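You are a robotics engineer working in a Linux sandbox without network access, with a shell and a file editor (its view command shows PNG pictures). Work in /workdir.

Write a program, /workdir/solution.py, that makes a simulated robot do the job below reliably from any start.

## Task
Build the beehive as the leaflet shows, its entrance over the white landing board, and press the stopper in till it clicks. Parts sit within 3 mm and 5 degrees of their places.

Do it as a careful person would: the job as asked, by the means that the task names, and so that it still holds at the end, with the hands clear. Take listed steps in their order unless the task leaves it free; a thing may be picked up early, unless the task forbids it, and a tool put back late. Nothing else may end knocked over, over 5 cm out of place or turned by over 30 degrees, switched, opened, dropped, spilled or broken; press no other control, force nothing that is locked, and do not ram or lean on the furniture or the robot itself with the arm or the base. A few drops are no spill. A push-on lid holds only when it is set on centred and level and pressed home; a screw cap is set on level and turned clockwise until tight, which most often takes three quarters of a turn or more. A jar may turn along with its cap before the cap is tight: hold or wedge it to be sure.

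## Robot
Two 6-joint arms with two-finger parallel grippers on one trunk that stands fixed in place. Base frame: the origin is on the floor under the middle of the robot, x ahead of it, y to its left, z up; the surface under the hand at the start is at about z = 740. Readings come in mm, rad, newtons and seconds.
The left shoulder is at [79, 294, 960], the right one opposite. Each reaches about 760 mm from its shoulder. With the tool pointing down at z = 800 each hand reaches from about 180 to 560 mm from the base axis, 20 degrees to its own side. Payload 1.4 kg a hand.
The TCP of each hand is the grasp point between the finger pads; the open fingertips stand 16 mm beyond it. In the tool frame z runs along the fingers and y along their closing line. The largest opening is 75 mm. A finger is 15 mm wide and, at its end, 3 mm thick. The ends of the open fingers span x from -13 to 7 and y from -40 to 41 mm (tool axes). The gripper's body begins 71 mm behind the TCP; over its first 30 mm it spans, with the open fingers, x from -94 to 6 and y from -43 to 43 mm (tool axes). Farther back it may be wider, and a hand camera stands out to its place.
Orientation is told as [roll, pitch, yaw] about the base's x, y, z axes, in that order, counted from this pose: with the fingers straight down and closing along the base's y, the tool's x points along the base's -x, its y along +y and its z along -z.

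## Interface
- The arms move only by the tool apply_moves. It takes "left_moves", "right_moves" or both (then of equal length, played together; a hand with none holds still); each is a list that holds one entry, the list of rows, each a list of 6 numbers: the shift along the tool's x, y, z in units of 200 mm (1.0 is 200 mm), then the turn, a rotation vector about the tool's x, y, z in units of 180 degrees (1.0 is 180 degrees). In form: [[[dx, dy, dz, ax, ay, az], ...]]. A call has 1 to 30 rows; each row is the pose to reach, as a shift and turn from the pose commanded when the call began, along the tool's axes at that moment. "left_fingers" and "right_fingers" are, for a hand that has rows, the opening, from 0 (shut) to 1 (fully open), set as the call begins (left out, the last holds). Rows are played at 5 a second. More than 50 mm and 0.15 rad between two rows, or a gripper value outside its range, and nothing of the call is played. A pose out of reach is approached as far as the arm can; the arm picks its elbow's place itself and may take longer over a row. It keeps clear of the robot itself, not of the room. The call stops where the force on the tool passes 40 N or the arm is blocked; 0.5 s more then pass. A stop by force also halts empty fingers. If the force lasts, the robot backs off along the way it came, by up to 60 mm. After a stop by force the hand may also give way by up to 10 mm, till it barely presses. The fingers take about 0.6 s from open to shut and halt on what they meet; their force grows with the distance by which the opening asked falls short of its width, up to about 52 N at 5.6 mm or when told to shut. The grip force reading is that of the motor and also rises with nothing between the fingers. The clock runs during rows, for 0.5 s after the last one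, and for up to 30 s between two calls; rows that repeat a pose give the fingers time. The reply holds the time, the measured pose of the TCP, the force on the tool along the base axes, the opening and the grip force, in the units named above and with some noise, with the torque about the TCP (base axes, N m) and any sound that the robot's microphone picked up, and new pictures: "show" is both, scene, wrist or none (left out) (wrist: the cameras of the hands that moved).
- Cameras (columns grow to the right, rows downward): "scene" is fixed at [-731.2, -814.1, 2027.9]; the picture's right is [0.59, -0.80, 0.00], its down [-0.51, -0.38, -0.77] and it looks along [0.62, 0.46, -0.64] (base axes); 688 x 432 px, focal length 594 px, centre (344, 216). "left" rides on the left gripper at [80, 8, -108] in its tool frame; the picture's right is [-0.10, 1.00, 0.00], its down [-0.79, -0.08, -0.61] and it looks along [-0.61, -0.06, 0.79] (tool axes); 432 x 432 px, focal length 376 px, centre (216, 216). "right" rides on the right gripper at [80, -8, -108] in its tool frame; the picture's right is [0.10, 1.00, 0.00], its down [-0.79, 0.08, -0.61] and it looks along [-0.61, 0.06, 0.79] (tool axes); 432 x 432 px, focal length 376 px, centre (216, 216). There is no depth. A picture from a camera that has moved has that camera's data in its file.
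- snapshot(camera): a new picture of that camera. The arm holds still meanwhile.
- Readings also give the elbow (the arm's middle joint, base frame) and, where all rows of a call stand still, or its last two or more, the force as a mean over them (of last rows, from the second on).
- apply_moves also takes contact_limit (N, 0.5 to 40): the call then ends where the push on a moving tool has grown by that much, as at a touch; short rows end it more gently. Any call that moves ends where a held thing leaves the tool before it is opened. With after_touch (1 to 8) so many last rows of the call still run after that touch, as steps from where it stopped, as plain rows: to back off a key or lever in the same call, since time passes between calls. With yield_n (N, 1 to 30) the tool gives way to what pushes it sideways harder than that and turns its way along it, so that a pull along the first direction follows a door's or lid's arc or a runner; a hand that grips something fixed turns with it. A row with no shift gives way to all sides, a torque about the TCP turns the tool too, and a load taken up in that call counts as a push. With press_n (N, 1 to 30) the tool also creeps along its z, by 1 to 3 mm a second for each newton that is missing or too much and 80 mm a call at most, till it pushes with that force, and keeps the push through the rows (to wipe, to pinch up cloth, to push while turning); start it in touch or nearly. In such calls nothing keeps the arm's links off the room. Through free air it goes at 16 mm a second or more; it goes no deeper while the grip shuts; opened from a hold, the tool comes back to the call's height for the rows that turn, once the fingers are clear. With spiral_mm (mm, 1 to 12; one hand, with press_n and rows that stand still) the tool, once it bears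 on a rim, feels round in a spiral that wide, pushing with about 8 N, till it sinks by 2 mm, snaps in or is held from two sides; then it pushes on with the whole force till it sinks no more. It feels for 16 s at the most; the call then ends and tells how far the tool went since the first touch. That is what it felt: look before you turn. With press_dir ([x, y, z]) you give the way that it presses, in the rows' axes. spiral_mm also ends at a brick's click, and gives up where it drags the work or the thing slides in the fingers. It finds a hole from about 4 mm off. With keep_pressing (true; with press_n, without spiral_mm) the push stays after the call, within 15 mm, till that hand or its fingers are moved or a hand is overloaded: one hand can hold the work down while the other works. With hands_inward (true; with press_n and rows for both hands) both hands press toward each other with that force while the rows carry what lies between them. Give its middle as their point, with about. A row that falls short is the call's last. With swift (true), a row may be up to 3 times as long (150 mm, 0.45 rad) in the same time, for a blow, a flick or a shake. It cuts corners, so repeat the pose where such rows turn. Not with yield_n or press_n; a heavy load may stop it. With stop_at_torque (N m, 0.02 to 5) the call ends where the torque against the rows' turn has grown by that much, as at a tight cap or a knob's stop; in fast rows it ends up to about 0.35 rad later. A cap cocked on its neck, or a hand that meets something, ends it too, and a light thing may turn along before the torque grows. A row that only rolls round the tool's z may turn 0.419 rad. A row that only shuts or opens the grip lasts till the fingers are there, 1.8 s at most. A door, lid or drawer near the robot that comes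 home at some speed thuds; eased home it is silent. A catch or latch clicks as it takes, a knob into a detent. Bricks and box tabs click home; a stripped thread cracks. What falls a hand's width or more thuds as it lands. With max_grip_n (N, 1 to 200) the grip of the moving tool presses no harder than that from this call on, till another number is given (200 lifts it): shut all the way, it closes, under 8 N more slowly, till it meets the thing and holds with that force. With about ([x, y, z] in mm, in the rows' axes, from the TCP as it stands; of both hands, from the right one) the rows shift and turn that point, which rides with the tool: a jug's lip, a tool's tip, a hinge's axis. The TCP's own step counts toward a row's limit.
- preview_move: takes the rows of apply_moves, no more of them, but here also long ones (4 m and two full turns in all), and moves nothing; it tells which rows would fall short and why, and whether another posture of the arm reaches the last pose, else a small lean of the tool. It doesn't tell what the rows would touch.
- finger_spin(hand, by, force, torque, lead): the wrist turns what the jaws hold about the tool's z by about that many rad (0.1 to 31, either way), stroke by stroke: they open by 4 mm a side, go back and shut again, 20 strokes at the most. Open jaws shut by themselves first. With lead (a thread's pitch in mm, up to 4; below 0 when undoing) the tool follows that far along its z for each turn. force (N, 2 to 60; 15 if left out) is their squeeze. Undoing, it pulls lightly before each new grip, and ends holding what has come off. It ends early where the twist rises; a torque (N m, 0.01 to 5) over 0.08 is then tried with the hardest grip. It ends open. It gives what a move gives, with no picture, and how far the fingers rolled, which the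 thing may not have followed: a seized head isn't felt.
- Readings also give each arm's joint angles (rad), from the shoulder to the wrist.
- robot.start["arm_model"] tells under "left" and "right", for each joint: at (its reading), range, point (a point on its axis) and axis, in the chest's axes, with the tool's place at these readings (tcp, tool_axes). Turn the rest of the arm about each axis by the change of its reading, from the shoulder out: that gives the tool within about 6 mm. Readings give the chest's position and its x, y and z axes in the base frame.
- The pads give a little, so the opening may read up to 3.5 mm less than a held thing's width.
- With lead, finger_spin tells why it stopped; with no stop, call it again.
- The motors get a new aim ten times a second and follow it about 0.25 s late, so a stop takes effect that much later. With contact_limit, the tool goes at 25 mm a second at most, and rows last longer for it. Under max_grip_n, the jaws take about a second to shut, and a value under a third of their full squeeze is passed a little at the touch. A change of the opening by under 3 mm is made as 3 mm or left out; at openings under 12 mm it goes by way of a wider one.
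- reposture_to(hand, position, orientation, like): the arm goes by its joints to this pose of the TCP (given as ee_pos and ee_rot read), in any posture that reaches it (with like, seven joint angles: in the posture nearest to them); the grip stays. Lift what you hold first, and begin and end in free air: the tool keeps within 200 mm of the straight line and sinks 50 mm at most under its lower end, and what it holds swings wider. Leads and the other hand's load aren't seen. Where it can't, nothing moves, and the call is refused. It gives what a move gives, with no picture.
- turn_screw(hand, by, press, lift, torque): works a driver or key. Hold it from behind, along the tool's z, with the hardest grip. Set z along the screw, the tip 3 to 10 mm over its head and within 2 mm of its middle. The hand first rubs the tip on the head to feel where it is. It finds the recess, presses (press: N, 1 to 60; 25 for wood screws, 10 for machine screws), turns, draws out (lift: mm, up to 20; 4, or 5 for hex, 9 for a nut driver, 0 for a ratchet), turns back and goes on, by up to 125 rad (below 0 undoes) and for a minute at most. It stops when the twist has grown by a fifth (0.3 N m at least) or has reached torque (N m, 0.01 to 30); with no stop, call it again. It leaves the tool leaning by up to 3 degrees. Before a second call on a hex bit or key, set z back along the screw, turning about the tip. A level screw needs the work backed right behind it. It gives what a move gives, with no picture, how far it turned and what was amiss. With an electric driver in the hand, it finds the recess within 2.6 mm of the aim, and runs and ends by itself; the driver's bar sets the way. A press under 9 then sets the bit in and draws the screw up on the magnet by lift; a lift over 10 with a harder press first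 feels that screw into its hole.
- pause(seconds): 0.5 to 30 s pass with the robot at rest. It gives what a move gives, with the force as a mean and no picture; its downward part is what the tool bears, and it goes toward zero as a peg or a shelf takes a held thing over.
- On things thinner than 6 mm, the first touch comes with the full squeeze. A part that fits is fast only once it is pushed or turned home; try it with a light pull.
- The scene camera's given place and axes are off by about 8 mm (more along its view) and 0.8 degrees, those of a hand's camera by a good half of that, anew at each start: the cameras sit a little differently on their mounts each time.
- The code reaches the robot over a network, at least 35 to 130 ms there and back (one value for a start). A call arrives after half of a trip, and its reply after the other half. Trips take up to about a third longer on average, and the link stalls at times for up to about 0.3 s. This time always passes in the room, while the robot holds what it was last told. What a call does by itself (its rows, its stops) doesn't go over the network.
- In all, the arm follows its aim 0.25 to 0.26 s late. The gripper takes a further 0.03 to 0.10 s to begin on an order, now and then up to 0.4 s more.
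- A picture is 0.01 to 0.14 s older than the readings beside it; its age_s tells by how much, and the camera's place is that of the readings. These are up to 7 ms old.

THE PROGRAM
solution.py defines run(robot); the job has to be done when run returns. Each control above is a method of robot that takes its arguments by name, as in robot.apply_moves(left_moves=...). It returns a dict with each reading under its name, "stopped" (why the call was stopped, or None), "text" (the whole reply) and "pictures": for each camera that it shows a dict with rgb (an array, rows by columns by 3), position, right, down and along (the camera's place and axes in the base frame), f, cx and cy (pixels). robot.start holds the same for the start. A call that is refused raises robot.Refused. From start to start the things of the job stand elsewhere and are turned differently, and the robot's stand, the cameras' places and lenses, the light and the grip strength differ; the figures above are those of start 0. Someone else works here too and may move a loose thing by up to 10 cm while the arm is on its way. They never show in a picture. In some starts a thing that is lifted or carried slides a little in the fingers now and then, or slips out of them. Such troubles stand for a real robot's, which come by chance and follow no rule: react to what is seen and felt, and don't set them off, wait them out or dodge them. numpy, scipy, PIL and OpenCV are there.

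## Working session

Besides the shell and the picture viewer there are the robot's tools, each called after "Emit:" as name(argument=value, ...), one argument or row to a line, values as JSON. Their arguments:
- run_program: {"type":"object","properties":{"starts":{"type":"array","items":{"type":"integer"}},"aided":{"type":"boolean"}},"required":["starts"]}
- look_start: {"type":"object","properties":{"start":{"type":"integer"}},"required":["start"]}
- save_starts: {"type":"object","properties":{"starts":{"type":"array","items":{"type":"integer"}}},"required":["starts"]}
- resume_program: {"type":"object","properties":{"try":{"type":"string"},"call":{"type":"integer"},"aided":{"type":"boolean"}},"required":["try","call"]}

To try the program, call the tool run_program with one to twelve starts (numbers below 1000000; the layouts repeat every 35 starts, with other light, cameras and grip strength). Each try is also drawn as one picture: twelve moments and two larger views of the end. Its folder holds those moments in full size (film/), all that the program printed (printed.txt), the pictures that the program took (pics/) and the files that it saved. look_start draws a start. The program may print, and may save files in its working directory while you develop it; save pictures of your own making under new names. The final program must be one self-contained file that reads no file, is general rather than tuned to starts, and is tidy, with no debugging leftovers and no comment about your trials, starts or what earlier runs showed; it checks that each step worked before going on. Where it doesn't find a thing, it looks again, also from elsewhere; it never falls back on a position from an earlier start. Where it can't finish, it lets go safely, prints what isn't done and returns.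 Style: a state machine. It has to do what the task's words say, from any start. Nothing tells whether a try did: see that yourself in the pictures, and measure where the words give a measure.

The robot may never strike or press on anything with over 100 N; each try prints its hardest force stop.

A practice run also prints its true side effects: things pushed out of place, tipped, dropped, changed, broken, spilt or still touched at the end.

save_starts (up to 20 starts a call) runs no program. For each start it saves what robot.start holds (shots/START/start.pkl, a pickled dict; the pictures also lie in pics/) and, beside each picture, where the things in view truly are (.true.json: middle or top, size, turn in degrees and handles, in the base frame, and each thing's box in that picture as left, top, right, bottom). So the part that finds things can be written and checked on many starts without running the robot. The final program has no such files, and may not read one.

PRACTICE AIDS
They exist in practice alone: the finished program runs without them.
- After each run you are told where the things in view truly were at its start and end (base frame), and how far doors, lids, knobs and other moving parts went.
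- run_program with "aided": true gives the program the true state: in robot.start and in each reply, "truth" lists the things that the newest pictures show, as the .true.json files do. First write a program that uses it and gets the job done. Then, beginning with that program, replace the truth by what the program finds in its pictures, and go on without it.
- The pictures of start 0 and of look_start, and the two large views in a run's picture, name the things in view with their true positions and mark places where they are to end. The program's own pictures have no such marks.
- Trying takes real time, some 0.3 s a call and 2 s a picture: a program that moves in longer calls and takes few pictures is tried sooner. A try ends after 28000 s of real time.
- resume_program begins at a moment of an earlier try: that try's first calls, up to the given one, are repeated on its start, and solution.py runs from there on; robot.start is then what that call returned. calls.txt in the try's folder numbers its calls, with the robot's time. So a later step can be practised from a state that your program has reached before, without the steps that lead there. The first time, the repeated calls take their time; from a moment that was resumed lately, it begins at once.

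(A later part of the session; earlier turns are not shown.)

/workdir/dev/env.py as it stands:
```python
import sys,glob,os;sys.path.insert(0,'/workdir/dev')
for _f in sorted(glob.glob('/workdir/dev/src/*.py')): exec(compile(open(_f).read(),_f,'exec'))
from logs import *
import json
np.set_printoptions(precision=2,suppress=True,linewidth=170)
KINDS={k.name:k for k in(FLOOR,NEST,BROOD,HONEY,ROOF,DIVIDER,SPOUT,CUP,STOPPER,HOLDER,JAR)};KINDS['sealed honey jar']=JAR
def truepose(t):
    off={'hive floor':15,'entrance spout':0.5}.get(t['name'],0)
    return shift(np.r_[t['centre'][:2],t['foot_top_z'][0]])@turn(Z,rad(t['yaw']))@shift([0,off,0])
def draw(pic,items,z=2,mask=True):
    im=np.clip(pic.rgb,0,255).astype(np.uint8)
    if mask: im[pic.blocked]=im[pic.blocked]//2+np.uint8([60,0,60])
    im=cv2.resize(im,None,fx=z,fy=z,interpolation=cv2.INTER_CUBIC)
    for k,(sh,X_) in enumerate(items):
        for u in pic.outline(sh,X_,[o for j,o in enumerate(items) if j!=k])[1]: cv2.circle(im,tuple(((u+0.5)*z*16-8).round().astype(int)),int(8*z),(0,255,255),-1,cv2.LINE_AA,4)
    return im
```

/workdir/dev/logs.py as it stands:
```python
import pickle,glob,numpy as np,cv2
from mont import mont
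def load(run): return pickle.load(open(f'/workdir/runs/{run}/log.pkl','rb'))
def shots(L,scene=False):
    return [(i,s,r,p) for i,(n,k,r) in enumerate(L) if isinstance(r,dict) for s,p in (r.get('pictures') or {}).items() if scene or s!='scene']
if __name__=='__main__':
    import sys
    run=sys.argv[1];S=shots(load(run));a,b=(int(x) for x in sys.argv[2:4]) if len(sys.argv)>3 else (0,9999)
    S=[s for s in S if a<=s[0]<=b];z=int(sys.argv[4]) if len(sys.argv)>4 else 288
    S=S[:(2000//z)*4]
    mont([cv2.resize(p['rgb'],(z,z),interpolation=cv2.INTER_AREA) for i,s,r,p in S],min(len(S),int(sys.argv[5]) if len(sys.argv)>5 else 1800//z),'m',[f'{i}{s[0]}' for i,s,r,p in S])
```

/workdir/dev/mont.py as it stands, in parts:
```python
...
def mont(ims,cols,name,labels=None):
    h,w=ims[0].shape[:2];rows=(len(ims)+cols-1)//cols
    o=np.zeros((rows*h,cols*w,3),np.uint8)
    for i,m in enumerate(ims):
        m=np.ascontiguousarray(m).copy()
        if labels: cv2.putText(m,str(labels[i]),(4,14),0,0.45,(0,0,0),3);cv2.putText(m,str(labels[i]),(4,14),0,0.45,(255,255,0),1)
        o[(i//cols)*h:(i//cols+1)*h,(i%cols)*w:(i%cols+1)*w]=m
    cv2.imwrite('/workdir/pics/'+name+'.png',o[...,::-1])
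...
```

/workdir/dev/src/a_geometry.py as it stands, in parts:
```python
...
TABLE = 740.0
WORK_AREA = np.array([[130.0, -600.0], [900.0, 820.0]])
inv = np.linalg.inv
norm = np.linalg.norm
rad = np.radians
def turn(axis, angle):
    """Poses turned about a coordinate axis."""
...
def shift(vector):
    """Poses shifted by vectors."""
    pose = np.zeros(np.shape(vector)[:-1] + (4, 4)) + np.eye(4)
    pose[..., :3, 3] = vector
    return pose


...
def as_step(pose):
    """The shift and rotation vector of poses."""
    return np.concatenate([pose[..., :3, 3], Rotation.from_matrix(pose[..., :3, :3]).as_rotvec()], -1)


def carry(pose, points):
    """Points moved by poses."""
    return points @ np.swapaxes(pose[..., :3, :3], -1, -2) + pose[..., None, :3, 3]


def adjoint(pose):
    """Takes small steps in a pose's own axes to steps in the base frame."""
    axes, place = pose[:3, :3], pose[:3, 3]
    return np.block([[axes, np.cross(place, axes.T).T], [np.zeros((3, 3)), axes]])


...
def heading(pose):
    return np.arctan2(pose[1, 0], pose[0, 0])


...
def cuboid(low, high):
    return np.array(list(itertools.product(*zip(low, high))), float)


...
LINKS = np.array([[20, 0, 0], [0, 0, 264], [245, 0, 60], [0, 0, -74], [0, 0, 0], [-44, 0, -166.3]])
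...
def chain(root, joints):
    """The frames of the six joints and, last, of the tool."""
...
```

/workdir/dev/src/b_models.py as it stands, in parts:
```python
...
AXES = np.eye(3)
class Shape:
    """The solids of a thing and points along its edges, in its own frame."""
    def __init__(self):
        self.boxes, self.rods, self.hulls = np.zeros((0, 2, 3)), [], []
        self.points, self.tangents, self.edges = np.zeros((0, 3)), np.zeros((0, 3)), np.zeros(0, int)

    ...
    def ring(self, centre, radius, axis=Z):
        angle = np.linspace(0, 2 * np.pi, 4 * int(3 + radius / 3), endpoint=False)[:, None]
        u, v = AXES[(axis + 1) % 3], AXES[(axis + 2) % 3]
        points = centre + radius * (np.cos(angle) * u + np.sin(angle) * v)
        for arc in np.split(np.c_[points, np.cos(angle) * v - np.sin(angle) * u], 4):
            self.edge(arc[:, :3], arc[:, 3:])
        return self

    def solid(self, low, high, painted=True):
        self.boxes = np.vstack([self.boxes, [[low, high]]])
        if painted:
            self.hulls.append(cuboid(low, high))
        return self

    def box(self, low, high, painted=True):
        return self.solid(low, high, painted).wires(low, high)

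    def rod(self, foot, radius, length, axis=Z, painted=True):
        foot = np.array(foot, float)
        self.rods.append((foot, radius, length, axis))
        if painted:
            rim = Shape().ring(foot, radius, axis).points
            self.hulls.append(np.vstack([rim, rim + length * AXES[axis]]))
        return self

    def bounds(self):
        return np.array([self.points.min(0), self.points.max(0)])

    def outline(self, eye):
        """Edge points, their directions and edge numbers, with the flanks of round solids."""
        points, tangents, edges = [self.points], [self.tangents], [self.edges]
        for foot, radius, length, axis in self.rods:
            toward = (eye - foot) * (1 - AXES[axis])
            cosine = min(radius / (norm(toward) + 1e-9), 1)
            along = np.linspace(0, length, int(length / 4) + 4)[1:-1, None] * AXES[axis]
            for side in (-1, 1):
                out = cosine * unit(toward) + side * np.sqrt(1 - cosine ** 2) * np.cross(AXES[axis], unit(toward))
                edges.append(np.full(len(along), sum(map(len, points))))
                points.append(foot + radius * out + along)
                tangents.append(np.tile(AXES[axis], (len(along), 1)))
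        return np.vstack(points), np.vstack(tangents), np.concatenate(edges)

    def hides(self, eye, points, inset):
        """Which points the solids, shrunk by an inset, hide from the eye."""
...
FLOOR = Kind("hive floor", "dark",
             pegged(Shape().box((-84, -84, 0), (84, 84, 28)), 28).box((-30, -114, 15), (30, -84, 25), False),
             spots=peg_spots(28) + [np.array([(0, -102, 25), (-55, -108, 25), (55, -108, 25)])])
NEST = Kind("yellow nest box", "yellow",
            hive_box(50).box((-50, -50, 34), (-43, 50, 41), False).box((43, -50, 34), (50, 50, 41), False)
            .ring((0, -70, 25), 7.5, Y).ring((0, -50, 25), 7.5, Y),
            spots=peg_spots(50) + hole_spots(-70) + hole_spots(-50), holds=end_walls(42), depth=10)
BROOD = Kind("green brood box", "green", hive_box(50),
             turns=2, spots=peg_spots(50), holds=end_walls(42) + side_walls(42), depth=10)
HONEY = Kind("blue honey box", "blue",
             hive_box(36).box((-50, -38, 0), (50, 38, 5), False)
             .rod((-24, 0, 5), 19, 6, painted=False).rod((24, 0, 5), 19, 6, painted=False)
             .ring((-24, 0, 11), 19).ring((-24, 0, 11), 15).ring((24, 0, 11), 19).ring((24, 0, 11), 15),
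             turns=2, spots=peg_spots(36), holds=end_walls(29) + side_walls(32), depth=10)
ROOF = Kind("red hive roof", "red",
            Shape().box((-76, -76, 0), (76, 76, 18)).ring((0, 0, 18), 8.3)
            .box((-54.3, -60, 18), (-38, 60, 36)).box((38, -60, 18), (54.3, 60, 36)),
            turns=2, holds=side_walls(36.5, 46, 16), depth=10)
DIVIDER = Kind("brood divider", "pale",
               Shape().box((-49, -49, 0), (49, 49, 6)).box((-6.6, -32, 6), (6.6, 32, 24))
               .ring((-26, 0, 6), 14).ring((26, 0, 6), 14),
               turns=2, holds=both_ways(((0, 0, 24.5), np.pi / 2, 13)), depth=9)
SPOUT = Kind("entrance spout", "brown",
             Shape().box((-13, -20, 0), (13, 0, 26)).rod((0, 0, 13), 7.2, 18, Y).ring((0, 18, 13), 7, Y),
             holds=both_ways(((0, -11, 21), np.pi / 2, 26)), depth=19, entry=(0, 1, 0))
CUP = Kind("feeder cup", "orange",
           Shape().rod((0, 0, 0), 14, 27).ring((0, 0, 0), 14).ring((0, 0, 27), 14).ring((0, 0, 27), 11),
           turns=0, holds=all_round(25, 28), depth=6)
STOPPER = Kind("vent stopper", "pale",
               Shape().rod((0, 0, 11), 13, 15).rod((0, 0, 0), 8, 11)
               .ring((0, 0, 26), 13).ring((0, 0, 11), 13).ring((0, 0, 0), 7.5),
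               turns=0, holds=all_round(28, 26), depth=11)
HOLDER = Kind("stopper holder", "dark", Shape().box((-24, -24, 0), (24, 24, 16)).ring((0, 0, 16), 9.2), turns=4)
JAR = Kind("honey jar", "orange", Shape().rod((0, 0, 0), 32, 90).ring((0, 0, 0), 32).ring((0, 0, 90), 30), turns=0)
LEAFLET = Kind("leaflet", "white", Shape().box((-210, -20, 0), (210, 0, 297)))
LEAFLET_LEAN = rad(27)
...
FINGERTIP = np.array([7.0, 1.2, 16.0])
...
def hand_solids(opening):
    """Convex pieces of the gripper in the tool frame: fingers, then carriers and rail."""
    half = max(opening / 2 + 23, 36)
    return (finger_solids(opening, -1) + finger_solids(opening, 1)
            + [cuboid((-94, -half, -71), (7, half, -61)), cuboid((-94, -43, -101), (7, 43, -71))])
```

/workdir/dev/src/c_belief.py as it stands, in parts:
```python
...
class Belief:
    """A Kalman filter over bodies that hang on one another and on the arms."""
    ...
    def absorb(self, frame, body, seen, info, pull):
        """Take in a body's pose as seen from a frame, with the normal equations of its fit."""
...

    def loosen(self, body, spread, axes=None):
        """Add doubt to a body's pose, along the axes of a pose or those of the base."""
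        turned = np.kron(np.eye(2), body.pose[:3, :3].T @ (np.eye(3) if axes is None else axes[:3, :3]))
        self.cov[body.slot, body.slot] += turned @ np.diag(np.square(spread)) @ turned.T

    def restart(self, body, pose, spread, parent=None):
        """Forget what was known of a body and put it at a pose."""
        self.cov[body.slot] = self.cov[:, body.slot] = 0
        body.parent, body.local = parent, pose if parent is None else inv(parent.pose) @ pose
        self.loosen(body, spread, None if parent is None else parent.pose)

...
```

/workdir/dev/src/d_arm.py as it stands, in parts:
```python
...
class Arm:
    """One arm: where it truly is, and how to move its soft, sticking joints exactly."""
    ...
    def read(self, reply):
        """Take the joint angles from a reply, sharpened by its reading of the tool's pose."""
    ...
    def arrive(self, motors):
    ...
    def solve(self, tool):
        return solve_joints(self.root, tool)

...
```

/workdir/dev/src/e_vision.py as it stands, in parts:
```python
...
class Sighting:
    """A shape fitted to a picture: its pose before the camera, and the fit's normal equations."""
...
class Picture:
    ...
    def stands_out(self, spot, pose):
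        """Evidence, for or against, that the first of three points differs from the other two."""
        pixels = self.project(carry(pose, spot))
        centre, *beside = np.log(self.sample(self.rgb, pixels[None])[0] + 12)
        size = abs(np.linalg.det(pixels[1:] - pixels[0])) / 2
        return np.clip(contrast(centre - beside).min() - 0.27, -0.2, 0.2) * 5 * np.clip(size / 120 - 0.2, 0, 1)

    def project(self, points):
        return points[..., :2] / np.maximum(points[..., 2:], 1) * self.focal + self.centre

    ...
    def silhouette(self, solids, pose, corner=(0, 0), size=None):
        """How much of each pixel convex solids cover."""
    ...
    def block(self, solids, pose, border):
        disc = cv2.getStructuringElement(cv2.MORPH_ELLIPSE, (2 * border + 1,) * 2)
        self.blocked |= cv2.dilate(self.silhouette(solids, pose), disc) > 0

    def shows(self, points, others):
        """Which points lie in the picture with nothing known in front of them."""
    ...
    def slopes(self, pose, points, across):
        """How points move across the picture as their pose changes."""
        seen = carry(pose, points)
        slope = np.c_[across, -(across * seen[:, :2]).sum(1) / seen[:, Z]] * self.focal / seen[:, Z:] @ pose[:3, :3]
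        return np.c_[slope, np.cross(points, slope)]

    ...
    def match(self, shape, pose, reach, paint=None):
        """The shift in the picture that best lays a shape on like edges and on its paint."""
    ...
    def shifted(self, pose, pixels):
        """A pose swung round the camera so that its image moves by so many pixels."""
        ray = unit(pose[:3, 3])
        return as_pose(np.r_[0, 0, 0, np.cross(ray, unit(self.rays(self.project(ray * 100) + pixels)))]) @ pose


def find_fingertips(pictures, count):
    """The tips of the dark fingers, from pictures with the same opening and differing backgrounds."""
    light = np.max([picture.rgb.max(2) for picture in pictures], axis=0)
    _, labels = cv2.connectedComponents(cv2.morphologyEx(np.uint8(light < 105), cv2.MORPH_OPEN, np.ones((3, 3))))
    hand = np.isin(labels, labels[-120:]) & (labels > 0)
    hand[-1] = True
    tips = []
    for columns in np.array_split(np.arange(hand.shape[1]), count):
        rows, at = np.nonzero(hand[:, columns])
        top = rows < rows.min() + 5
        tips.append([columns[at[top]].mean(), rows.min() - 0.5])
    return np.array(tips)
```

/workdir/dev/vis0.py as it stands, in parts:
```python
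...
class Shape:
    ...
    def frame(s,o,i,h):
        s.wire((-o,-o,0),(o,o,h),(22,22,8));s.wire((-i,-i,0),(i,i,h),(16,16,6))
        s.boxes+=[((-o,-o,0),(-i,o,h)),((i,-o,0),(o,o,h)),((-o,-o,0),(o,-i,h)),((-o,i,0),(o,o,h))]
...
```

View /workdir/pics/m.png

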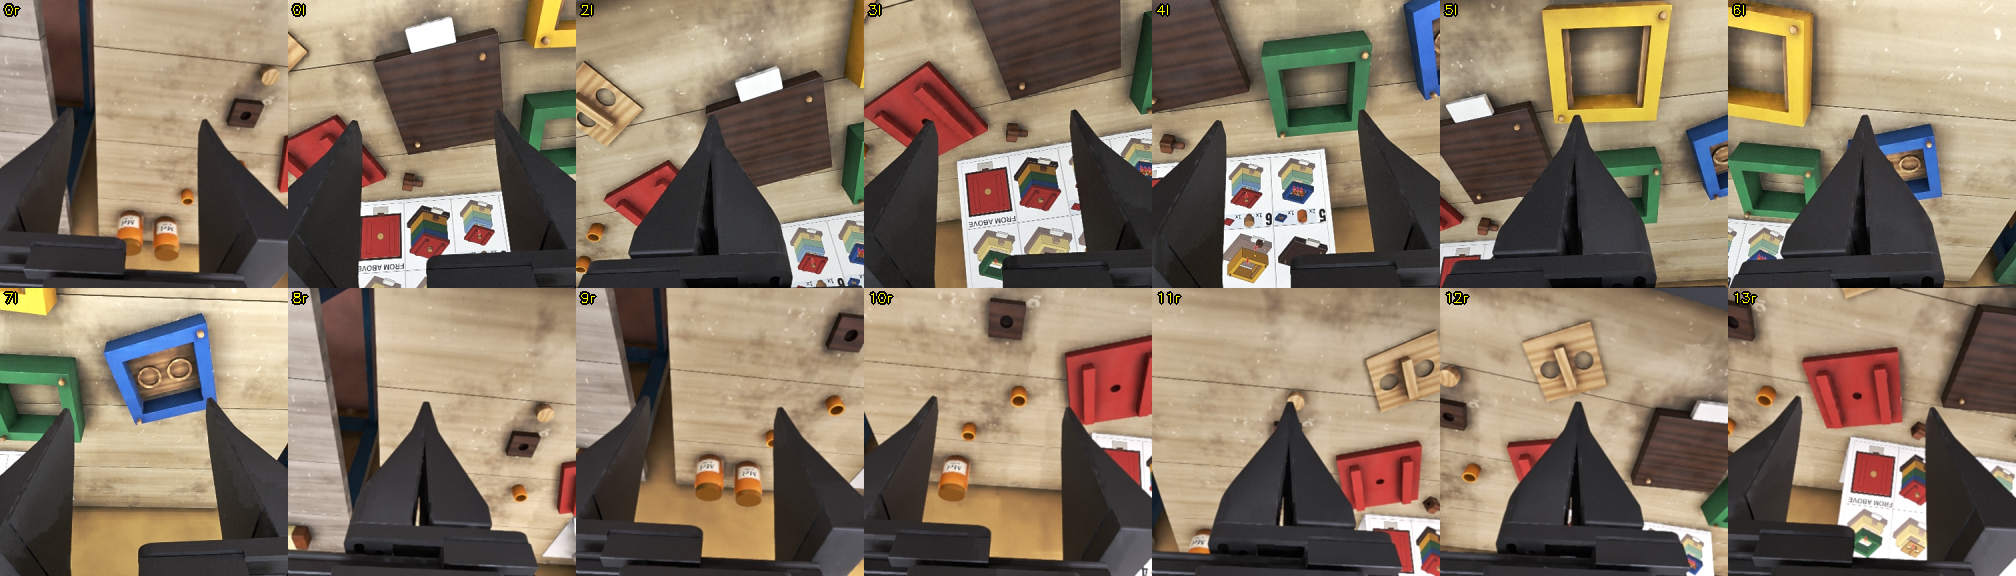

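```bash
cd /workdir; cat > dev/src/f_scene.py <<'EOF'

# ---------------------------------------------------------------- the scene

ON_TABLE = np.array([15, 15, 0.15, 0.001, 0.001, 0.15])
FIT_FREEDOM = np.diag(np.square([1, 1, 1, 0.015, 0.015, 0.015]))
GOOD_FIT, SURPRISE = 0.5, 30.0


class Thing(Body):
    """A thing of the scene. It lies on the table, rides in a hand or sits in the hive."""

    def __init__(self, belief, kind):
        super().__init__(belief, None, np.eye(4), np.zeros(6))
        self.kind, self.shape = kind, kind.shape
        self.known = False
        self.votes = np.zeros(4)

    def facing_known(self):
        """Whether its marks have told its quarter turns apart."""
        rivals = self.votes[1::self.kind.turns]
        return not self.kind.spots or self.votes[0] - rivals.max() > 1.2


class View(Picture):
    """The newest picture of an arm's camera, with the state of the arm at that moment."""

    def __init__(self, arm):
        super().__init__(arm.reply["pictures"][arm.side])
        self.arm, self.camera = arm, arm.camera
        self.motors, self.sense, self.opening = arm.motors, arm.sense, arm.opening

    def recall(self):
        self.arm.sense = self.sense
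        self.arm.arrive(self.motors)

    def before(self, pose):
        return inv(self.camera.pose) @ pose

    def on_level(self, pixels, height):
        """Where the rays through pixels meet a level plane."""
        pose = self.camera.pose
        rays = self.rays(pixels) @ pose[:3, :3].T
        return pose[:3, 3] + rays * (height - pose[Z, 3]) / np.minimum(rays[..., Z:], -0.01)

    def agreement(self, shape, pose, paint, free):
        """How much more of its paint lies on a shape than round it."""
        cover = self.silhouette(shape.hulls, pose)
        inner, outer = cover * free, (cv2.dilate(cover, np.ones((15, 15))) - cv2.dilate(cover, np.ones((5, 5)))) * free
        return (paint * inner).sum() / (inner.sum() + 20) - (paint * outer).sum() / (outer.sum() + 20)


class Scene:
    """What is known of the things on the table, kept up to date from the hands' pictures."""

    def __init__(self, robot):
        self.belief = Belief()
        self.arms = [Arm(robot, side, self.belief) for side in ("left", "right")]
        self.things = [Thing(self.belief, kind) for kind in (
            FLOOR, NEST, BROOD, HONEY, ROOF, LEAFLET, JAR, JAR, HOLDER, DIVIDER, SPOUT, CUP, CUP, STOPPER)]
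        self.floor, self.large, self.leaflet, self.small = (
            self.things[0], self.things[:5], self.things[5], self.things[6:])
        self.table_tint = {}

    def known(self):
        return [thing for thing in self.things if thing.known]

    def other(self, arm):
        return self.arms[arm is self.arms[0]]

    def calibrate(self, arm, views):
        """Learn the table's colour in an arm's camera, and where the fingertips lie before it."""
        self.table_tint[arm] = np.median([view.tint[:150] for view in views], axis=(0, 1, 2))
        for sides in ((-1, 1), (0,)):
            alike = [view for view in views if (view.opening > 30) == (len(sides) == 2)]
            half = np.mean([view.opening for view in alike]) / 2 + FINGERTIP[Y]
            tips = np.array([(FINGERTIP[X], side * half, FINGERTIP[Z]) for side in sides])
            pixels, pose = find_fingertips(alike, len(sides)), inv(arm.camera.local)
            miss = (pixels - alike[0].project(carry(pose, tips))).ravel()
            slope = alike[0].slopes(pose, np.repeat(tips, 2, axis=0), np.tile(np.eye(2), (len(sides), 1)))
            doubt = slope @ self.belief.doubt(arm.camera, arm) @ slope.T + 4 * np.eye(len(miss))
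            if miss @ np.linalg.solve(doubt, miss) < SURPRISE:
                self.belief.absorb(arm.camera, arm, pose, slope.T @ slope / 2, slope.T @ miss / 2)

    def mask_hands(self, view):
        other = self.other(view.arm)
        solids = hand_solids(view.opening)
        view.block(solids[:4] + solids[4:8], inv(view.camera.local), 5)
        view.block(solids[8:], inv(view.camera.local), 12)
        centres, radii = arm_spheres(other.root, other.joints)
        view.block([centre + cuboid([-radius] * 3, [radius] * 3) for centre, radius in zip(centres, radii)],
                   view.before(np.eye(4)), 2)
        view.block(hand_solids(other.opening), view.before(other.pose), 6)

    def occluders(self, view, thing):
        poses = [(other.shape, view.before(other.pose)) for other in self.known() if other is not thing]
        return [(shape, pose) for shape, pose in poses if norm(pose[:2, 3]) < pose[Z, 3] + 2 * shape.radius()]

    def uncovered(self, view, thing):
        """The pixels that no hand and no other known thing covers."""
        cover = np.float32(view.blocked)
        for shape, pose in self.occluders(view, thing):
            cover += view.silhouette(shape.solids(), pose)
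        return cv2.dilate(cover, np.ones((3, 3))) == 0

    def study(self, view, things):
        """Update things from a view. Tells, for each one in plain view, whether it was where expected."""
        verdicts = {}
        for thing in sorted(things, key=lambda thing: not thing.known):
            seen = self.track(view, thing) if thing.known else None
            if seen is False and thing.parent is None and thing is not self.leaflet:
                thing.known = False
            if not thing.known and thing is not self.leaflet and self.discover(view, thing):
                seen = True
            if seen:
                self.tell_facing(view, thing)
            if seen is not None:
                verdicts[thing] = seen
        return verdicts

    def track(self, view, thing):
        """Measure a thing near its expected pose: True if done, False if it isn't there, None if hidden."""
        shape, pose, others = thing.shape, view.before(thing.pose), self.occluders(view, thing)
        points = view.outline(shape, pose, others)[0]
        if len(points) < 14:
            return None
        doubt = self.belief.doubt(view.camera, thing)
        slope = view.slopes(pose, np.repeat(points, 2, axis=0), np.tile(np.eye(2), (len(points), 1)))
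        blur = np.sqrt(((slope @ doubt) * slope).sum(1).mean())
        share = len(points) / len(view.outline(shape, pose)[0])
        if blur > 4 and share < 0.4:
            return None
        sighting = Sighting(pose)
        if blur < 6:
            sighting = view.fit(shape, pose, 4 * doubt + FIT_FREEDOM, others, 2 + 2 * blur)
        if sighting.quality < GOOD_FIT + 0.15:
            paint = view.paint(thing.kind.colour, self.table_tint[view.arm])
            offset, _ = view.match(shape, pose, int(min(20 + 3 * blur, 120)), paint)
            second = view.fit(shape, view.shifted(pose, offset), 4 * doubt + 9 * FIT_FREEDOM, others)
            if (second.quality > sighting.quality + 0.08 and second.count > 0.6 * len(points)
                    and view.agreement(shape, second.pose, paint, self.uncovered(view, thing)) > 0.2):
                sighting = second
        if sighting.quality < GOOD_FIT:
            return False if share > 0.45 and sighting.quality < 0.4 else None
        if self.surprise(view, thing, sighting) > SURPRISE:
            if share < 0.25:
                return None
            self.unsettle(thing)
        self.belief.absorb(view.camera, thing, sighting.pose, sighting.info, sighting.pull)
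        return True

    def surprise(self, view, thing, sighting):
        """The squared distance, in standard deviations, between a sighting and what was expected."""
        prior = inv(self.belief.doubt(view.camera, thing) + 0.01 * FIT_FREEDOM)
        gap = as_step(inv(view.before(thing.pose)) @ sighting.pose)
        step = np.linalg.solve(prior + sighting.info, sighting.info @ gap + sighting.pull)
        return step @ prior @ step + (step - gap) @ sighting.info @ (step - gap)

    def unsettle(self, thing):
        """Allow for a thing having moved since it was last seen."""
        if thing.parent is None:
            self.belief.loosen(thing, [8, 8, 0, 0, 0, 0.1])
        else:
            self.belief.loosen(thing, [2, 2, 2, 0.04, 0.04, 0.04])
        if thing.parent is self.floor:
            self.unsettle(self.floor)

    def discover(self, view, thing):
        """Look for a thing anywhere in a view, beginning with the patches of its colour."""
        kind, shape = thing.kind, thing.shape
        free, others = self.uncovered(view, thing), self.occluders(view, thing)
        paint = view.paint(kind.colour, self.table_tint[view.arm]) * free
        patches = np.uint8(cv2.GaussianBlur(paint, (0, 0), 2.5) > 0.35)
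        _, _, stats, centres = cv2.connectedComponentsWithStats(patches)
        middle = shape.bounds().mean(0)
        best = (0.0, None, None)
        for patch in np.argsort(-stats[1:, cv2.CC_STAT_AREA])[:8] + 1:
            place = view.on_level(centres[patch], TABLE + middle[Z])
            if np.any(place[:2] < WORK_AREA[0]) or np.any(place[:2] > WORK_AREA[1]):
                continue
            expected = view.silhouette(shape.hulls, view.before(shift(place - middle))).sum() + 1
            if not 0.25 < stats[patch, cv2.CC_STAT_AREA] / expected < 1.8:
                continue
            for pose in self.likely_poses(view, kind, place, paint, int(0.5 * expected ** 0.5) + 4):
                self.belief.restart(thing, pose, ON_TABLE)
                sighting = view.fit(shape, view.before(pose), self.belief.doubt(view.camera, thing), others, 4)
                share = sighting.count / (len(view.outline(shape, sighting.pose)[0]) + 1)
                agreement = view.agreement(shape, sighting.pose, paint, free)
                DEBUG and print('     try', kind.name, place.round(), 'q %.2f share %.2f agree %.2f' % (sighting.quality, share, agreement), round(self.surprise(view, thing, sighting)) if sighting.count else '')
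                merit = sighting.quality + 0.3 * agreement
                if (sighting.quality > GOOD_FIT + 0.05 and share > 0.5 and agreement > 0.3 and merit > best[0]
                        and self.surprise(view, thing, sighting) < SURPRISE):
                    best = (merit, pose, sighting)
        _, pose, sighting = best
        if sighting is None:
            return False
        self.belief.restart(thing, pose, ON_TABLE)
        self.belief.absorb(view.camera, thing, sighting.pose, sighting.info, sighting.pull)
        thing.known, thing.votes = True, np.zeros(4)
        return True

    @staticmethod
    def likely_poses(view, kind, place, paint, reach):
        """The few poses on the table near a place that match the picture best."""
        middle, trials = kind.shape.bounds().mean(0), []
        for yaw in np.arange(0, 2 * np.pi / kind.turns, rad(12)) if kind.turns else [0.0]:
            pose = shift(place) @ turn(Z, yaw) @ shift(-middle)
            offset, score = view.match(kind.shape, view.before(pose), reach, paint)
            pixel = view.project(view.before(shift(place))[:3, 3])
            trials.append((score, shift(view.on_level(pixel + offset, place[Z]) - place) @ pose))
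        return [pose for _, pose in sorted(trials, key=lambda trial: -trial[0])[:4]]

    def tell_facing(self, view, thing):
        """Weigh the quarter turns of a loose square thing by the marks in view."""
        if not thing.kind.spots or thing.parent is not None:
            return
        others = self.occluders(view, thing)
        for quarter in range(4):
            pose = view.before(thing.pose @ turn(Z, quarter * np.pi / 2))
            for spot in thing.kind.spots:
                hidden = thing.shape.hides(inv(pose)[:3, 3], spot, 3.5).any()
                if not hidden and view.shows(carry(pose, spot), others).all():
                    thing.votes[quarter] += view.stands_out(spot, pose)
        quarter = int(thing.votes.argmax())
        self.belief.reframe(thing, turn(Z, quarter * np.pi / 2))
        thing.votes = np.roll(thing.votes, -quarter)

    def find_leaflet(self, views):
        """Find the line where the white sheet stands on the table."""
        rims = []
        for view in views:
            view.recall()
            white = view.paint(LEAFLET.colour, self.table_tint[view.arm]) * self.uncovered(view, self.leaflet) > 0.5
            white = cv2.morphologyEx(np.uint8(white), cv2.MORPH_OPEN, np.ones((3, 3)))
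            rims += [view.on_level(rim[:, 0], TABLE)[:, :2]
                     for rim in cv2.findContours(white, cv2.RETR_EXTERNAL, cv2.CHAIN_APPROX_NONE)[0]
                     if cv2.contourArea(rim) > 5000]
        points = np.vstack(rims + [np.zeros((0, 2))])
        points = points[np.all((points > WORK_AREA[0]) & (points < WORK_AREA[1]), axis=1)]
        trials = []
        for yaw in rad(np.arange(-135, -45, 0.5)) if len(points) else ():
            across, behind = (points @ turn(Z, yaw)[:2, :2]).T
            front = np.percentile(behind, 3)
            foot = across[abs(behind - front) < 5]
            trials.append((len(foot), turn(Z, yaw) @ shift([np.percentile(foot, [0.5, 99.5]).mean(), front, TABLE])))
        if trials:
            pose = max(trials, key=lambda trial: trial[0])[1]
            self.belief.restart(self.leaflet, pose @ turn(X, -LEAFLET_LEAN), np.zeros(6))
            self.leaflet.known = True

    def digest_survey(self, views):
        """Work through the survey's pictures: large things first, as they show the arms' errors best."""
        for arm in self.arms:
            self.calibrate(arm, [view for view in views if view.arm is arm])
        for view in views:
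            view.recall()
            self.mask_hands(view)
            self.study(view, self.large)
        self.find_leaflet(views)
        for view in views:
            view.recall()
            self.study(view, self.small)

DEBUG = False
EOF
python3 - <<'EOF'
import re
p='/workdir/dev/src/b_models.py';s=open(p).read()
s=s.replace('''    def outline(self, eye):''','''    def radius(self):
        return norm(self.points, axis=1).max()

    def solids(self):
        return self.hulls + self.trim

    def outline(self, eye):''')
s=s.replace("self.boxes, self.rods, self.hulls = np.zeros((0, 2, 3)), [], []","self.boxes, self.rods, self.hulls, self.trim = np.zeros((0, 2, 3)), [], [], []")
s=s.replace('''        if painted:
            self.hulls.append(cuboid(low, high))
''','''        (self.hulls if painted else self.trim).append(cuboid(low, high))
''')
s=s.replace('''        if painted:
            rim = Shape().ring(foot, radius, axis).points
            self.hulls.append(np.vstack([rim, rim + length * AXES[axis]]))
''','''        rim = Shape().ring(foot, radius, axis).points
        (self.hulls if painted else self.trim).append(np.vstack([rim, rim + length * AXES[axis]]))
''')
s=s.replace('Shape().box((-210, -20, 0), (210, 0, 297))','Shape().box((-210, 0, 0), (210, 20, 297))')
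s+='''

# Balls round the gripper's motor, the camera and its stick: centre in the tool frame, radius.
HAND_BALLS = np.array([(-44, 0, -112, 36), (-44, 0, -145, 36), (82, 0, -112, 27), (45, 0, -128, 17), (10, 0, -130, 20)])


def arm_spheres(root, joints):
    """Centres and radii of balls that cover an arm from its shoulder to the back of its hand."""
    frames = chain(root, joints)
    places = [frame[..., None, :3, 3] for frame in frames]
    balls = [(places[1] + np.linspace(0, 1, 6)[:, None] * (places[2] - places[1]), 48),
             (carry(frames[2], np.linspace((55, 0, 60), LINKS[2], 5)), 42), (places[4], 42)]
    return (np.concatenate([centres for centres, _ in balls] + [carry(frames[6], HAND_BALLS[:, :3])], -2),
            np.concatenate([np.full(centres.shape[-2], radius) for centres, radius in balls] + [HAND_BALLS[:, 3]]))
'''
open(p,'w').write(s)
p='/workdir/dev/src/c_belief.py';s=open(p).read()
s=s.replace('''    def loosen(self''','''    def reframe(self, body, offset):
        """Move a body's frame by an exact offset."""
        change = np.eye(len(self.cov))
        change[body.slot, body.slot] = adjoint(inv(offset))
        self.cov = change @ self.cov @ change.T
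        body.local = body.local @ offset

    def loosen(self''')
open(p,'w').write(s)
EOF
cat > dev/t_scene.py <<'EOF'
from env import *
import env,time
class R: pass
def replay(run,debug=False):
    L=load(run);r=R();r.start=L[0][2];sc=Scene(r);views=[];truth={}
    for n,k,rep in L:
        for t in rep.get('truth') or []:
            l=truth.setdefault(t['name'],[])
            if not any(norm(np.subtract(t['centre'],u['centre']))<3 for u in l): l.append(t)
        if n=='start': continue
        for a in sc.arms:
            if a.side+'_moves' in k:
                m=a.motors;a.read(rep);a.sense=np.sign(a.motors-m)
                if a.side in (rep.get('pictures') or {}): views.append(View(a))
    env.DEBUG=debug;t=time.process_time();sc.digest_survey(views)
    out=[]
    for th in sc.things:
        nm={'honey jar':'sealed honey jar'}.get(th.kind.name,th.kind.name)
        if not th.known: out.append(nm[:5]+':LOST');continue
        if th is sc.leaflet:
            c=carry(th.pose,np.array([[0,0,148.]]))[0];out.append('leaf %s %.0f | %s'%(c.round(),np.degrees(heading(th.pose)),[(t['centre'],t['yaw']) for t in truth.get(nm,[])]));continue
        if nm not in truth: out.append(nm[:5]+':notruth%s'%th.pose[:2,3].round());continue
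        T=min((truepose(t) for t in truth[nm]),key=lambda T:norm(T[:3,3]-th.pose[:3,3]))
        per=360/th.kind.turns if th.kind.turns else 1e-6
        d=th.pose[:2,3]-T[:2,3];out.append('%s(%.0f,%.0f,%.0f°)%s'%(nm.split()[-1][:3] if 'box' not in nm else nm[:3],d[0],d[1],(np.degrees(heading(th.pose)-heading(T))+per/2)%per-per/2,'' if th.facing_known() else '?'))
    print(run,'%.0fs'%(time.process_time()-t),' '.join(out))
    return sc,views
if __name__=='__main__':
    for run in sys.argv[1:] or ['011_start%d'%s for s in(1,6,12,13,18,19,28,33)]:
        sc,views=replay(run,len(sys.argv)==2)
    if len(sys.argv)==2:
        ims=[]
        for v in views:
            v.recall();ims.append(draw(v,[(t.shape,v.before(t.pose)) for t in sc.known()],z=1))
        mont([cv2.resize(i,(333,333),interpolation=cv2.INTER_AREA) for i in ims],6,'m')
EOF
cd dev; OMP_NUM_THREADS=1 python3 t_scene.py
```

```text
Traceback (most recent call last):
  File "/workdir/dev/t_scene.py", line 30, in <module>
    sc,views=replay(run,len(sys.argv)==2)
             ~~~~~~^^^^^^^^^^^^^^^^^^^^^^
  File "/workdir/dev/t_scene.py", line 25, in replay
    d=th.pose[:2,3]-T[:2,3];out.append('%s(%.0f,%.0f,%.0f°)%s'%(nm.split()[-1][:3] if 'box' not in nm else nm[:3],d[0],d[1],(np.degrees(heading(th.pose)-heading(T))+per/2)%per-per/2,'' if th.facing_known() else '?'))
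                                                                                                                                                                                            ~~~~~~~~~~~~~~~^^
  File "/workdir/dev/src/f_scene.py", line 20, in facing_known
    rivals = self.votes[1::self.kind.turns]
             ~~~~~~~~~~^^^^^^^^^^^^^^^^^^^^
ValueError: slice step cannot be zero
```

```bash
cd /workdir; python3 - <<'EOF'
p='/workdir/dev/src/f_scene.py';s=open(p).read()
s=s.replace('''        rivals = self.votes[1::self.kind.turns]
        return not self.kind.spots or self.votes[0] - rivals.max() > 1.2''','''        return not self.kind.spots or self.votes[0] - self.votes[1::self.kind.turns].max() > 1.2''')
open(p,'w').write(s)
EOF
cd dev; OMP_NUM_THREADS=1 python3 t_scene.py
```

```text
011_start1 5s flo(-1,5,1°) yel(-4,6,90°)? gre(-4,7,0°) blu(-6,8,0°)? roo(2,4,1°) leaf [709. 166. 872.] -92 | [([734.0, 161.0, 873.0], -91.0)] jar(19,4,-0°) jar(32,96,0°) hol(6,3,1°) div(1,2,1°) spo(2,9,0°) cup(8,5,0°) cup(12,5,0°) sto(5,2,-0°)
011_start6 9s flo(23,-0,-0°) yello:LOST green:LOST blu(-21,19,-0°)? roo(22,-3,-0°) leaf [759.  81. 872.] -87 | [] seale:notruth[ 851. -390.] seale:notruth[ 835. -482.] hol(19,-4,0°) div(19,-1,-1°) spo(18,-2,1°) cup(18,-2,-0°) cup(21,-4,-0°) sto(16,-4,-0°)
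011_start12 5s flo(-1,8,1°) yel(-6,3,2°)? gre(-7,8,1°) blu(-11,9,1°)? roo(3,5,1°) leaf [699. 139. 872.] -88 | [([724.0, 132.0, 873.0], -89.0)] jar(23,4,-0°) jar(37,96,-0°) hol(9,2,1°) div(-0,3,1°) spo(3,4,-0°) cup(13,6,0°) cup(6,2,-0°) sto(3,2,0°)
011_start13 5s flo(-6,10,2°) yel(-14,9,3°)? gre(-13,16,3°) blu(-21,16,2°)? roo(3,12,2°) leaf [709.  16. 872.] -82 | [([733.0, 0.0, 873.0], -86.0)] seale:notruth[ 794. -409.] seale:notruth[ 783. -501.] hol(9,10,2°) div(4,7,2°) spo(11,13,3°) cup(9,15,-0°) cup(15,12,0°) sto(8,17,0°)
011_start18 6s flo(3,1,0°) yel(1,3,0°)? gre(2,3,-0°)? blu(3,4,0°)? roo(6,-0,1°) leaf [651. 117. 872.] -84 | [([683.0, 114.0, 873.0], -87.0)] jar(11,-0,-0°) jar(12,-2,0°) hol(4,-1,0°) brood:LOST spo(3,1,-0°) cup(4,-2,-0°) cup(3,-1,0°) sto(4,1,-0°)
011_start19 6s flo(11,-8,-2°) yel(22,-8,-2°)? gre(22,-13,-2°)? blu(30,-8,-2°)? roo(-7,-16,-3°) leaf [655.  60. 872.] -98 | [([670.0, 81.0, 873.0], -95.0)] jar(-14,-40,0°) seale:LOST hol(-22,-18,-4°) div(-18,-11,-3°) spo(-8,-13,-3°) cup(-14,-32,0°) cup(-12,-7,-0°) sto(-26,-23,0°)
011_start28 8s hive :LOST yel(-1,-5,-1°)? gre(-2,-8,-1°)? blu(3,-6,-1°)? roo(-10,-11,-2°) leaf [689.  27. 872.] -95 | [([725.0, 96.0, 873.0], -95.0)] jar(5,69,-0°) jar(-13,-22,0°) hol(-15,-8,-2°) div(-11,-2,-1°) spo(-16,-2,-3°) cup(-16,-10,-0°) cup(-12,-15,0°) sto(-4,-6,0°)
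011_start33 5s flo(-3,-9,-2°)? yel(3,-5,-91°)? gre(2,-10,-2°)? blu(9,-7,-2°)? roo(-6,-12,-1°) leaf [657.  76. 872.] -86 | [([681.0, 91.0, 873.0], -84.0)] jar(-14,-21,-0°) seale:LOST hol(-15,-11,-1°) div(-9,-5,-1°) spo(-18,-11,-2°) cup(-13,-13,0°) feede:LOST sto(-13,-7,-0°)
```

```bash
cd /workdir/dev; OMP_NUM_THREADS=1 python3 t_scene.py 011_start6 | cut -c1-120 | head -70
```

```text
     try yellow nest box [298. 226. 765.] q 0.48 share 0.55 agree 0.63 5
     try yellow nest box [298. 226. 765.] q 0.45 share 0.50 agree 0.66 2
     try yellow nest box [298. 226. 765.] q 0.54 share 0.52 agree 0.66 7
     try yellow nest box [298. 226. 765.] q 0.35 share 0.50 agree 0.57 1
     try green brood box [532. 263. 765.] q 0.94 share 0.38 agree 0.86 17
     try green brood box [532. 263. 765.] q 0.94 share 0.41 agree 0.86 18
     try green brood box [532. 263. 765.] q 0.31 share 0.41 agree 0.74 1
     try green brood box [532. 263. 765.] q 0.30 share 0.41 agree 0.81 1
     try red hive roof [ 541. -160.  758.] q 0.38 share 0.53 agree 0.75 4
     try red hive roof [ 541. -160.  758.] q 0.35 share 0.54 agree 0.77 5
     try red hive roof [ 541. -160.  758.] q 0.24 share 0.55 agree 0.54 3
     try red hive roof [ 541. -160.  758.] q 0.29 share 0.52 agree 0.64 2
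     try hive floor [471.  68. 754.] q 0.40 share 0.95 agree 0.61 3
     try hive floor [471.  68. 754.] q 0.35 share 0.98 agree 0.59 2
     try hive floor [471.  68. 754.] q 0.36 share 0.93 agree 0.57 1
     try hive floor [471.  68. 754.] q 0.29 share 1.00 agree 0.56 0
     try green brood box [537. 265. 765.] q 0.65 share 0.29 agree 0.84 15
     try green brood box [537. 265. 765.] q 0.71 share 0.31 agree 0.83 9
     try green brood box [537. 265. 765.] q 0.31 share 0.31 agree 0.80 4
     try green brood box [537. 265. 765.] q 0.55 share 0.28 agree 0.81 3
     try red hive roof [ 551. -151.  758.] q 0.41 share 0.48 agree 0.70 1
     try red hive roof [ 551. -151.  758.] q 0.30 share 0.50 agree 0.48 0
     try red hive roof [ 551. -151.  758.] q 0.32 share 0.49 agree 0.49 0
     try red hive roof [ 551. -151.  758.] q 0.32 share 0.48 agree 0.59 2
     try hive floor [488. 138. 754.] q 0.34 share 0.56 agree 0.59 0
     try hive floor [488. 138. 754.] q 0.41 share 0.65 agree 0.68 1
     try hive floor [488. 138. 754.] q 0.44 share 0.37 agree 0.68 1
     try hive floor [488. 138. 754.] q 0.39 share 0.43 agree 0.70 0
     try yellow nest box [398. 301. 765.] q 0.23 share 0.48 agree 0.36 5
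     try yellow nest box [398. 301. 765.] q 0.16 share 0.49 agree 0.34 1
     try yellow nest box [398. 301. 765.] q 0.22 share 0.42 agree 0.36 3
     try yellow nest box [398. 301. 765.] q 0.19 share 0.42 agree 0.45 0
     try green brood box [580. 337. 765.] q 0.42 share 1.00 agree 0.62 5
     try green brood box [580. 337. 765.] q 0.34 share 1.00 agree 0.57 2
     try green brood box [580. 337. 765.] q 0.30 share 0.98 agree 0.50 3
     try green brood box [580. 337. 765.] q 0.22 share 1.00 agree 0.47 2
     try hive floor [479. 112. 754.] q 0.68 share 0.51 agree 0.72 2
     try hive floor [479. 112. 754.] q 0.42 share 0.72 agree 0.72 2
     try hive floor [479. 112. 754.] q 0.41 share 0.67 agree 0.45 1
     try hive floor [479. 112. 754.] q 0.31 share 0.73 agree 0.76 0
     try yellow nest box [305. 305. 765.] q 0.44 share 0.76 agree 0.68 0
     try yellow nest box [305. 305. 765.] q 0.44 share 0.73 agree 0.67 2
     try yellow nest box [305. 305. 765.] q 0.30 share 0.85 agree 0.61 1
     try yellow nest box [305. 305. 765.] q 0.31 share 0.80 agree 0.54 2
     try blue honey box [433. 546. 758.] q 0.21 share 0.22 agree 0.25 1
     try blue honey box [433. 546. 758.] q 0.38 share 0.18 agree 0.37 0
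     try blue honey box [433. 546. 758.] q 0.24 share 0.20 agree 0.30 0
     try blue honey box [433. 546. 758.] q 0.26 share 0.18 agree 0.43 0
     try yellow nest box [310. 373. 765.] q 0.38 share 0.48 agree 0.56 1
     try yellow nest box [310. 373. 765.] q 0.39 share 0.42 agree 0.56 1
     try yellow nest box [310. 373. 765.] q 0.54 share 0.54 agree 0.58 2
     try yellow nest box [310. 373. 765.] q 0.59 share 0.49 agree 0.58 2
     try green brood box [550. 359. 765.] q 0.71 share 0.89 agree 0.87 42
     try green brood box [550. 359. 765.] q 0.41 share 0.94 agree 0.85 17
     try green brood box [550. 359. 765.] q 0.59 share 0.85 agree 0.87 31
     try green brood box [550. 359. 765.] q 0.26 share 0.94 agree 0.75 3
     try blue honey box [383. 659. 758.] q 0.58 share 0.52 agree 0.79 10
     try blue honey box [383. 659. 758.] q 0.35 share 0.45 agree 0.67 2
     try blue honey box [383. 659. 758.] q 0.33 share 0.46 agree 0.38 1
     try blue honey box [383. 659. 758.] q 0.23 share 0.48 agree 0.46 1
     try yellow nest box [346. 353. 765.] q 0.26 share 0.25 agree 0.22 0
     try yellow nest box [346. 353. 765.] q 0.26 share 0.25 agree 0.22 0
     try yellow nest box [346. 353. 765.] q 0.16 share 0.24 agree 0.21 0
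     try yellow nest box [346. 353. 765.] q 0.14 share 0.19 agree 0.20 0
     try green brood box [511. 322. 765.] q 0.76 share 0.40 agree 0.86 2
     try green brood box [511. 322. 765.] q 0.72 share 0.43 agree 0.86 2
     try green brood box [511. 322. 765.] q 0.77 share 0.40 agree 0.86 3
     try green brood box [511. 322. 765.] q 0.30 share 0.49 agree 0.86 1
     try red hive roof [ 498. -152.  758.] q 0.68 share 0.41 agree 0.79 11
     try red hive roof [ 498. -152.  758.] q 0.27 share 0.34 agree 0.77 2
```

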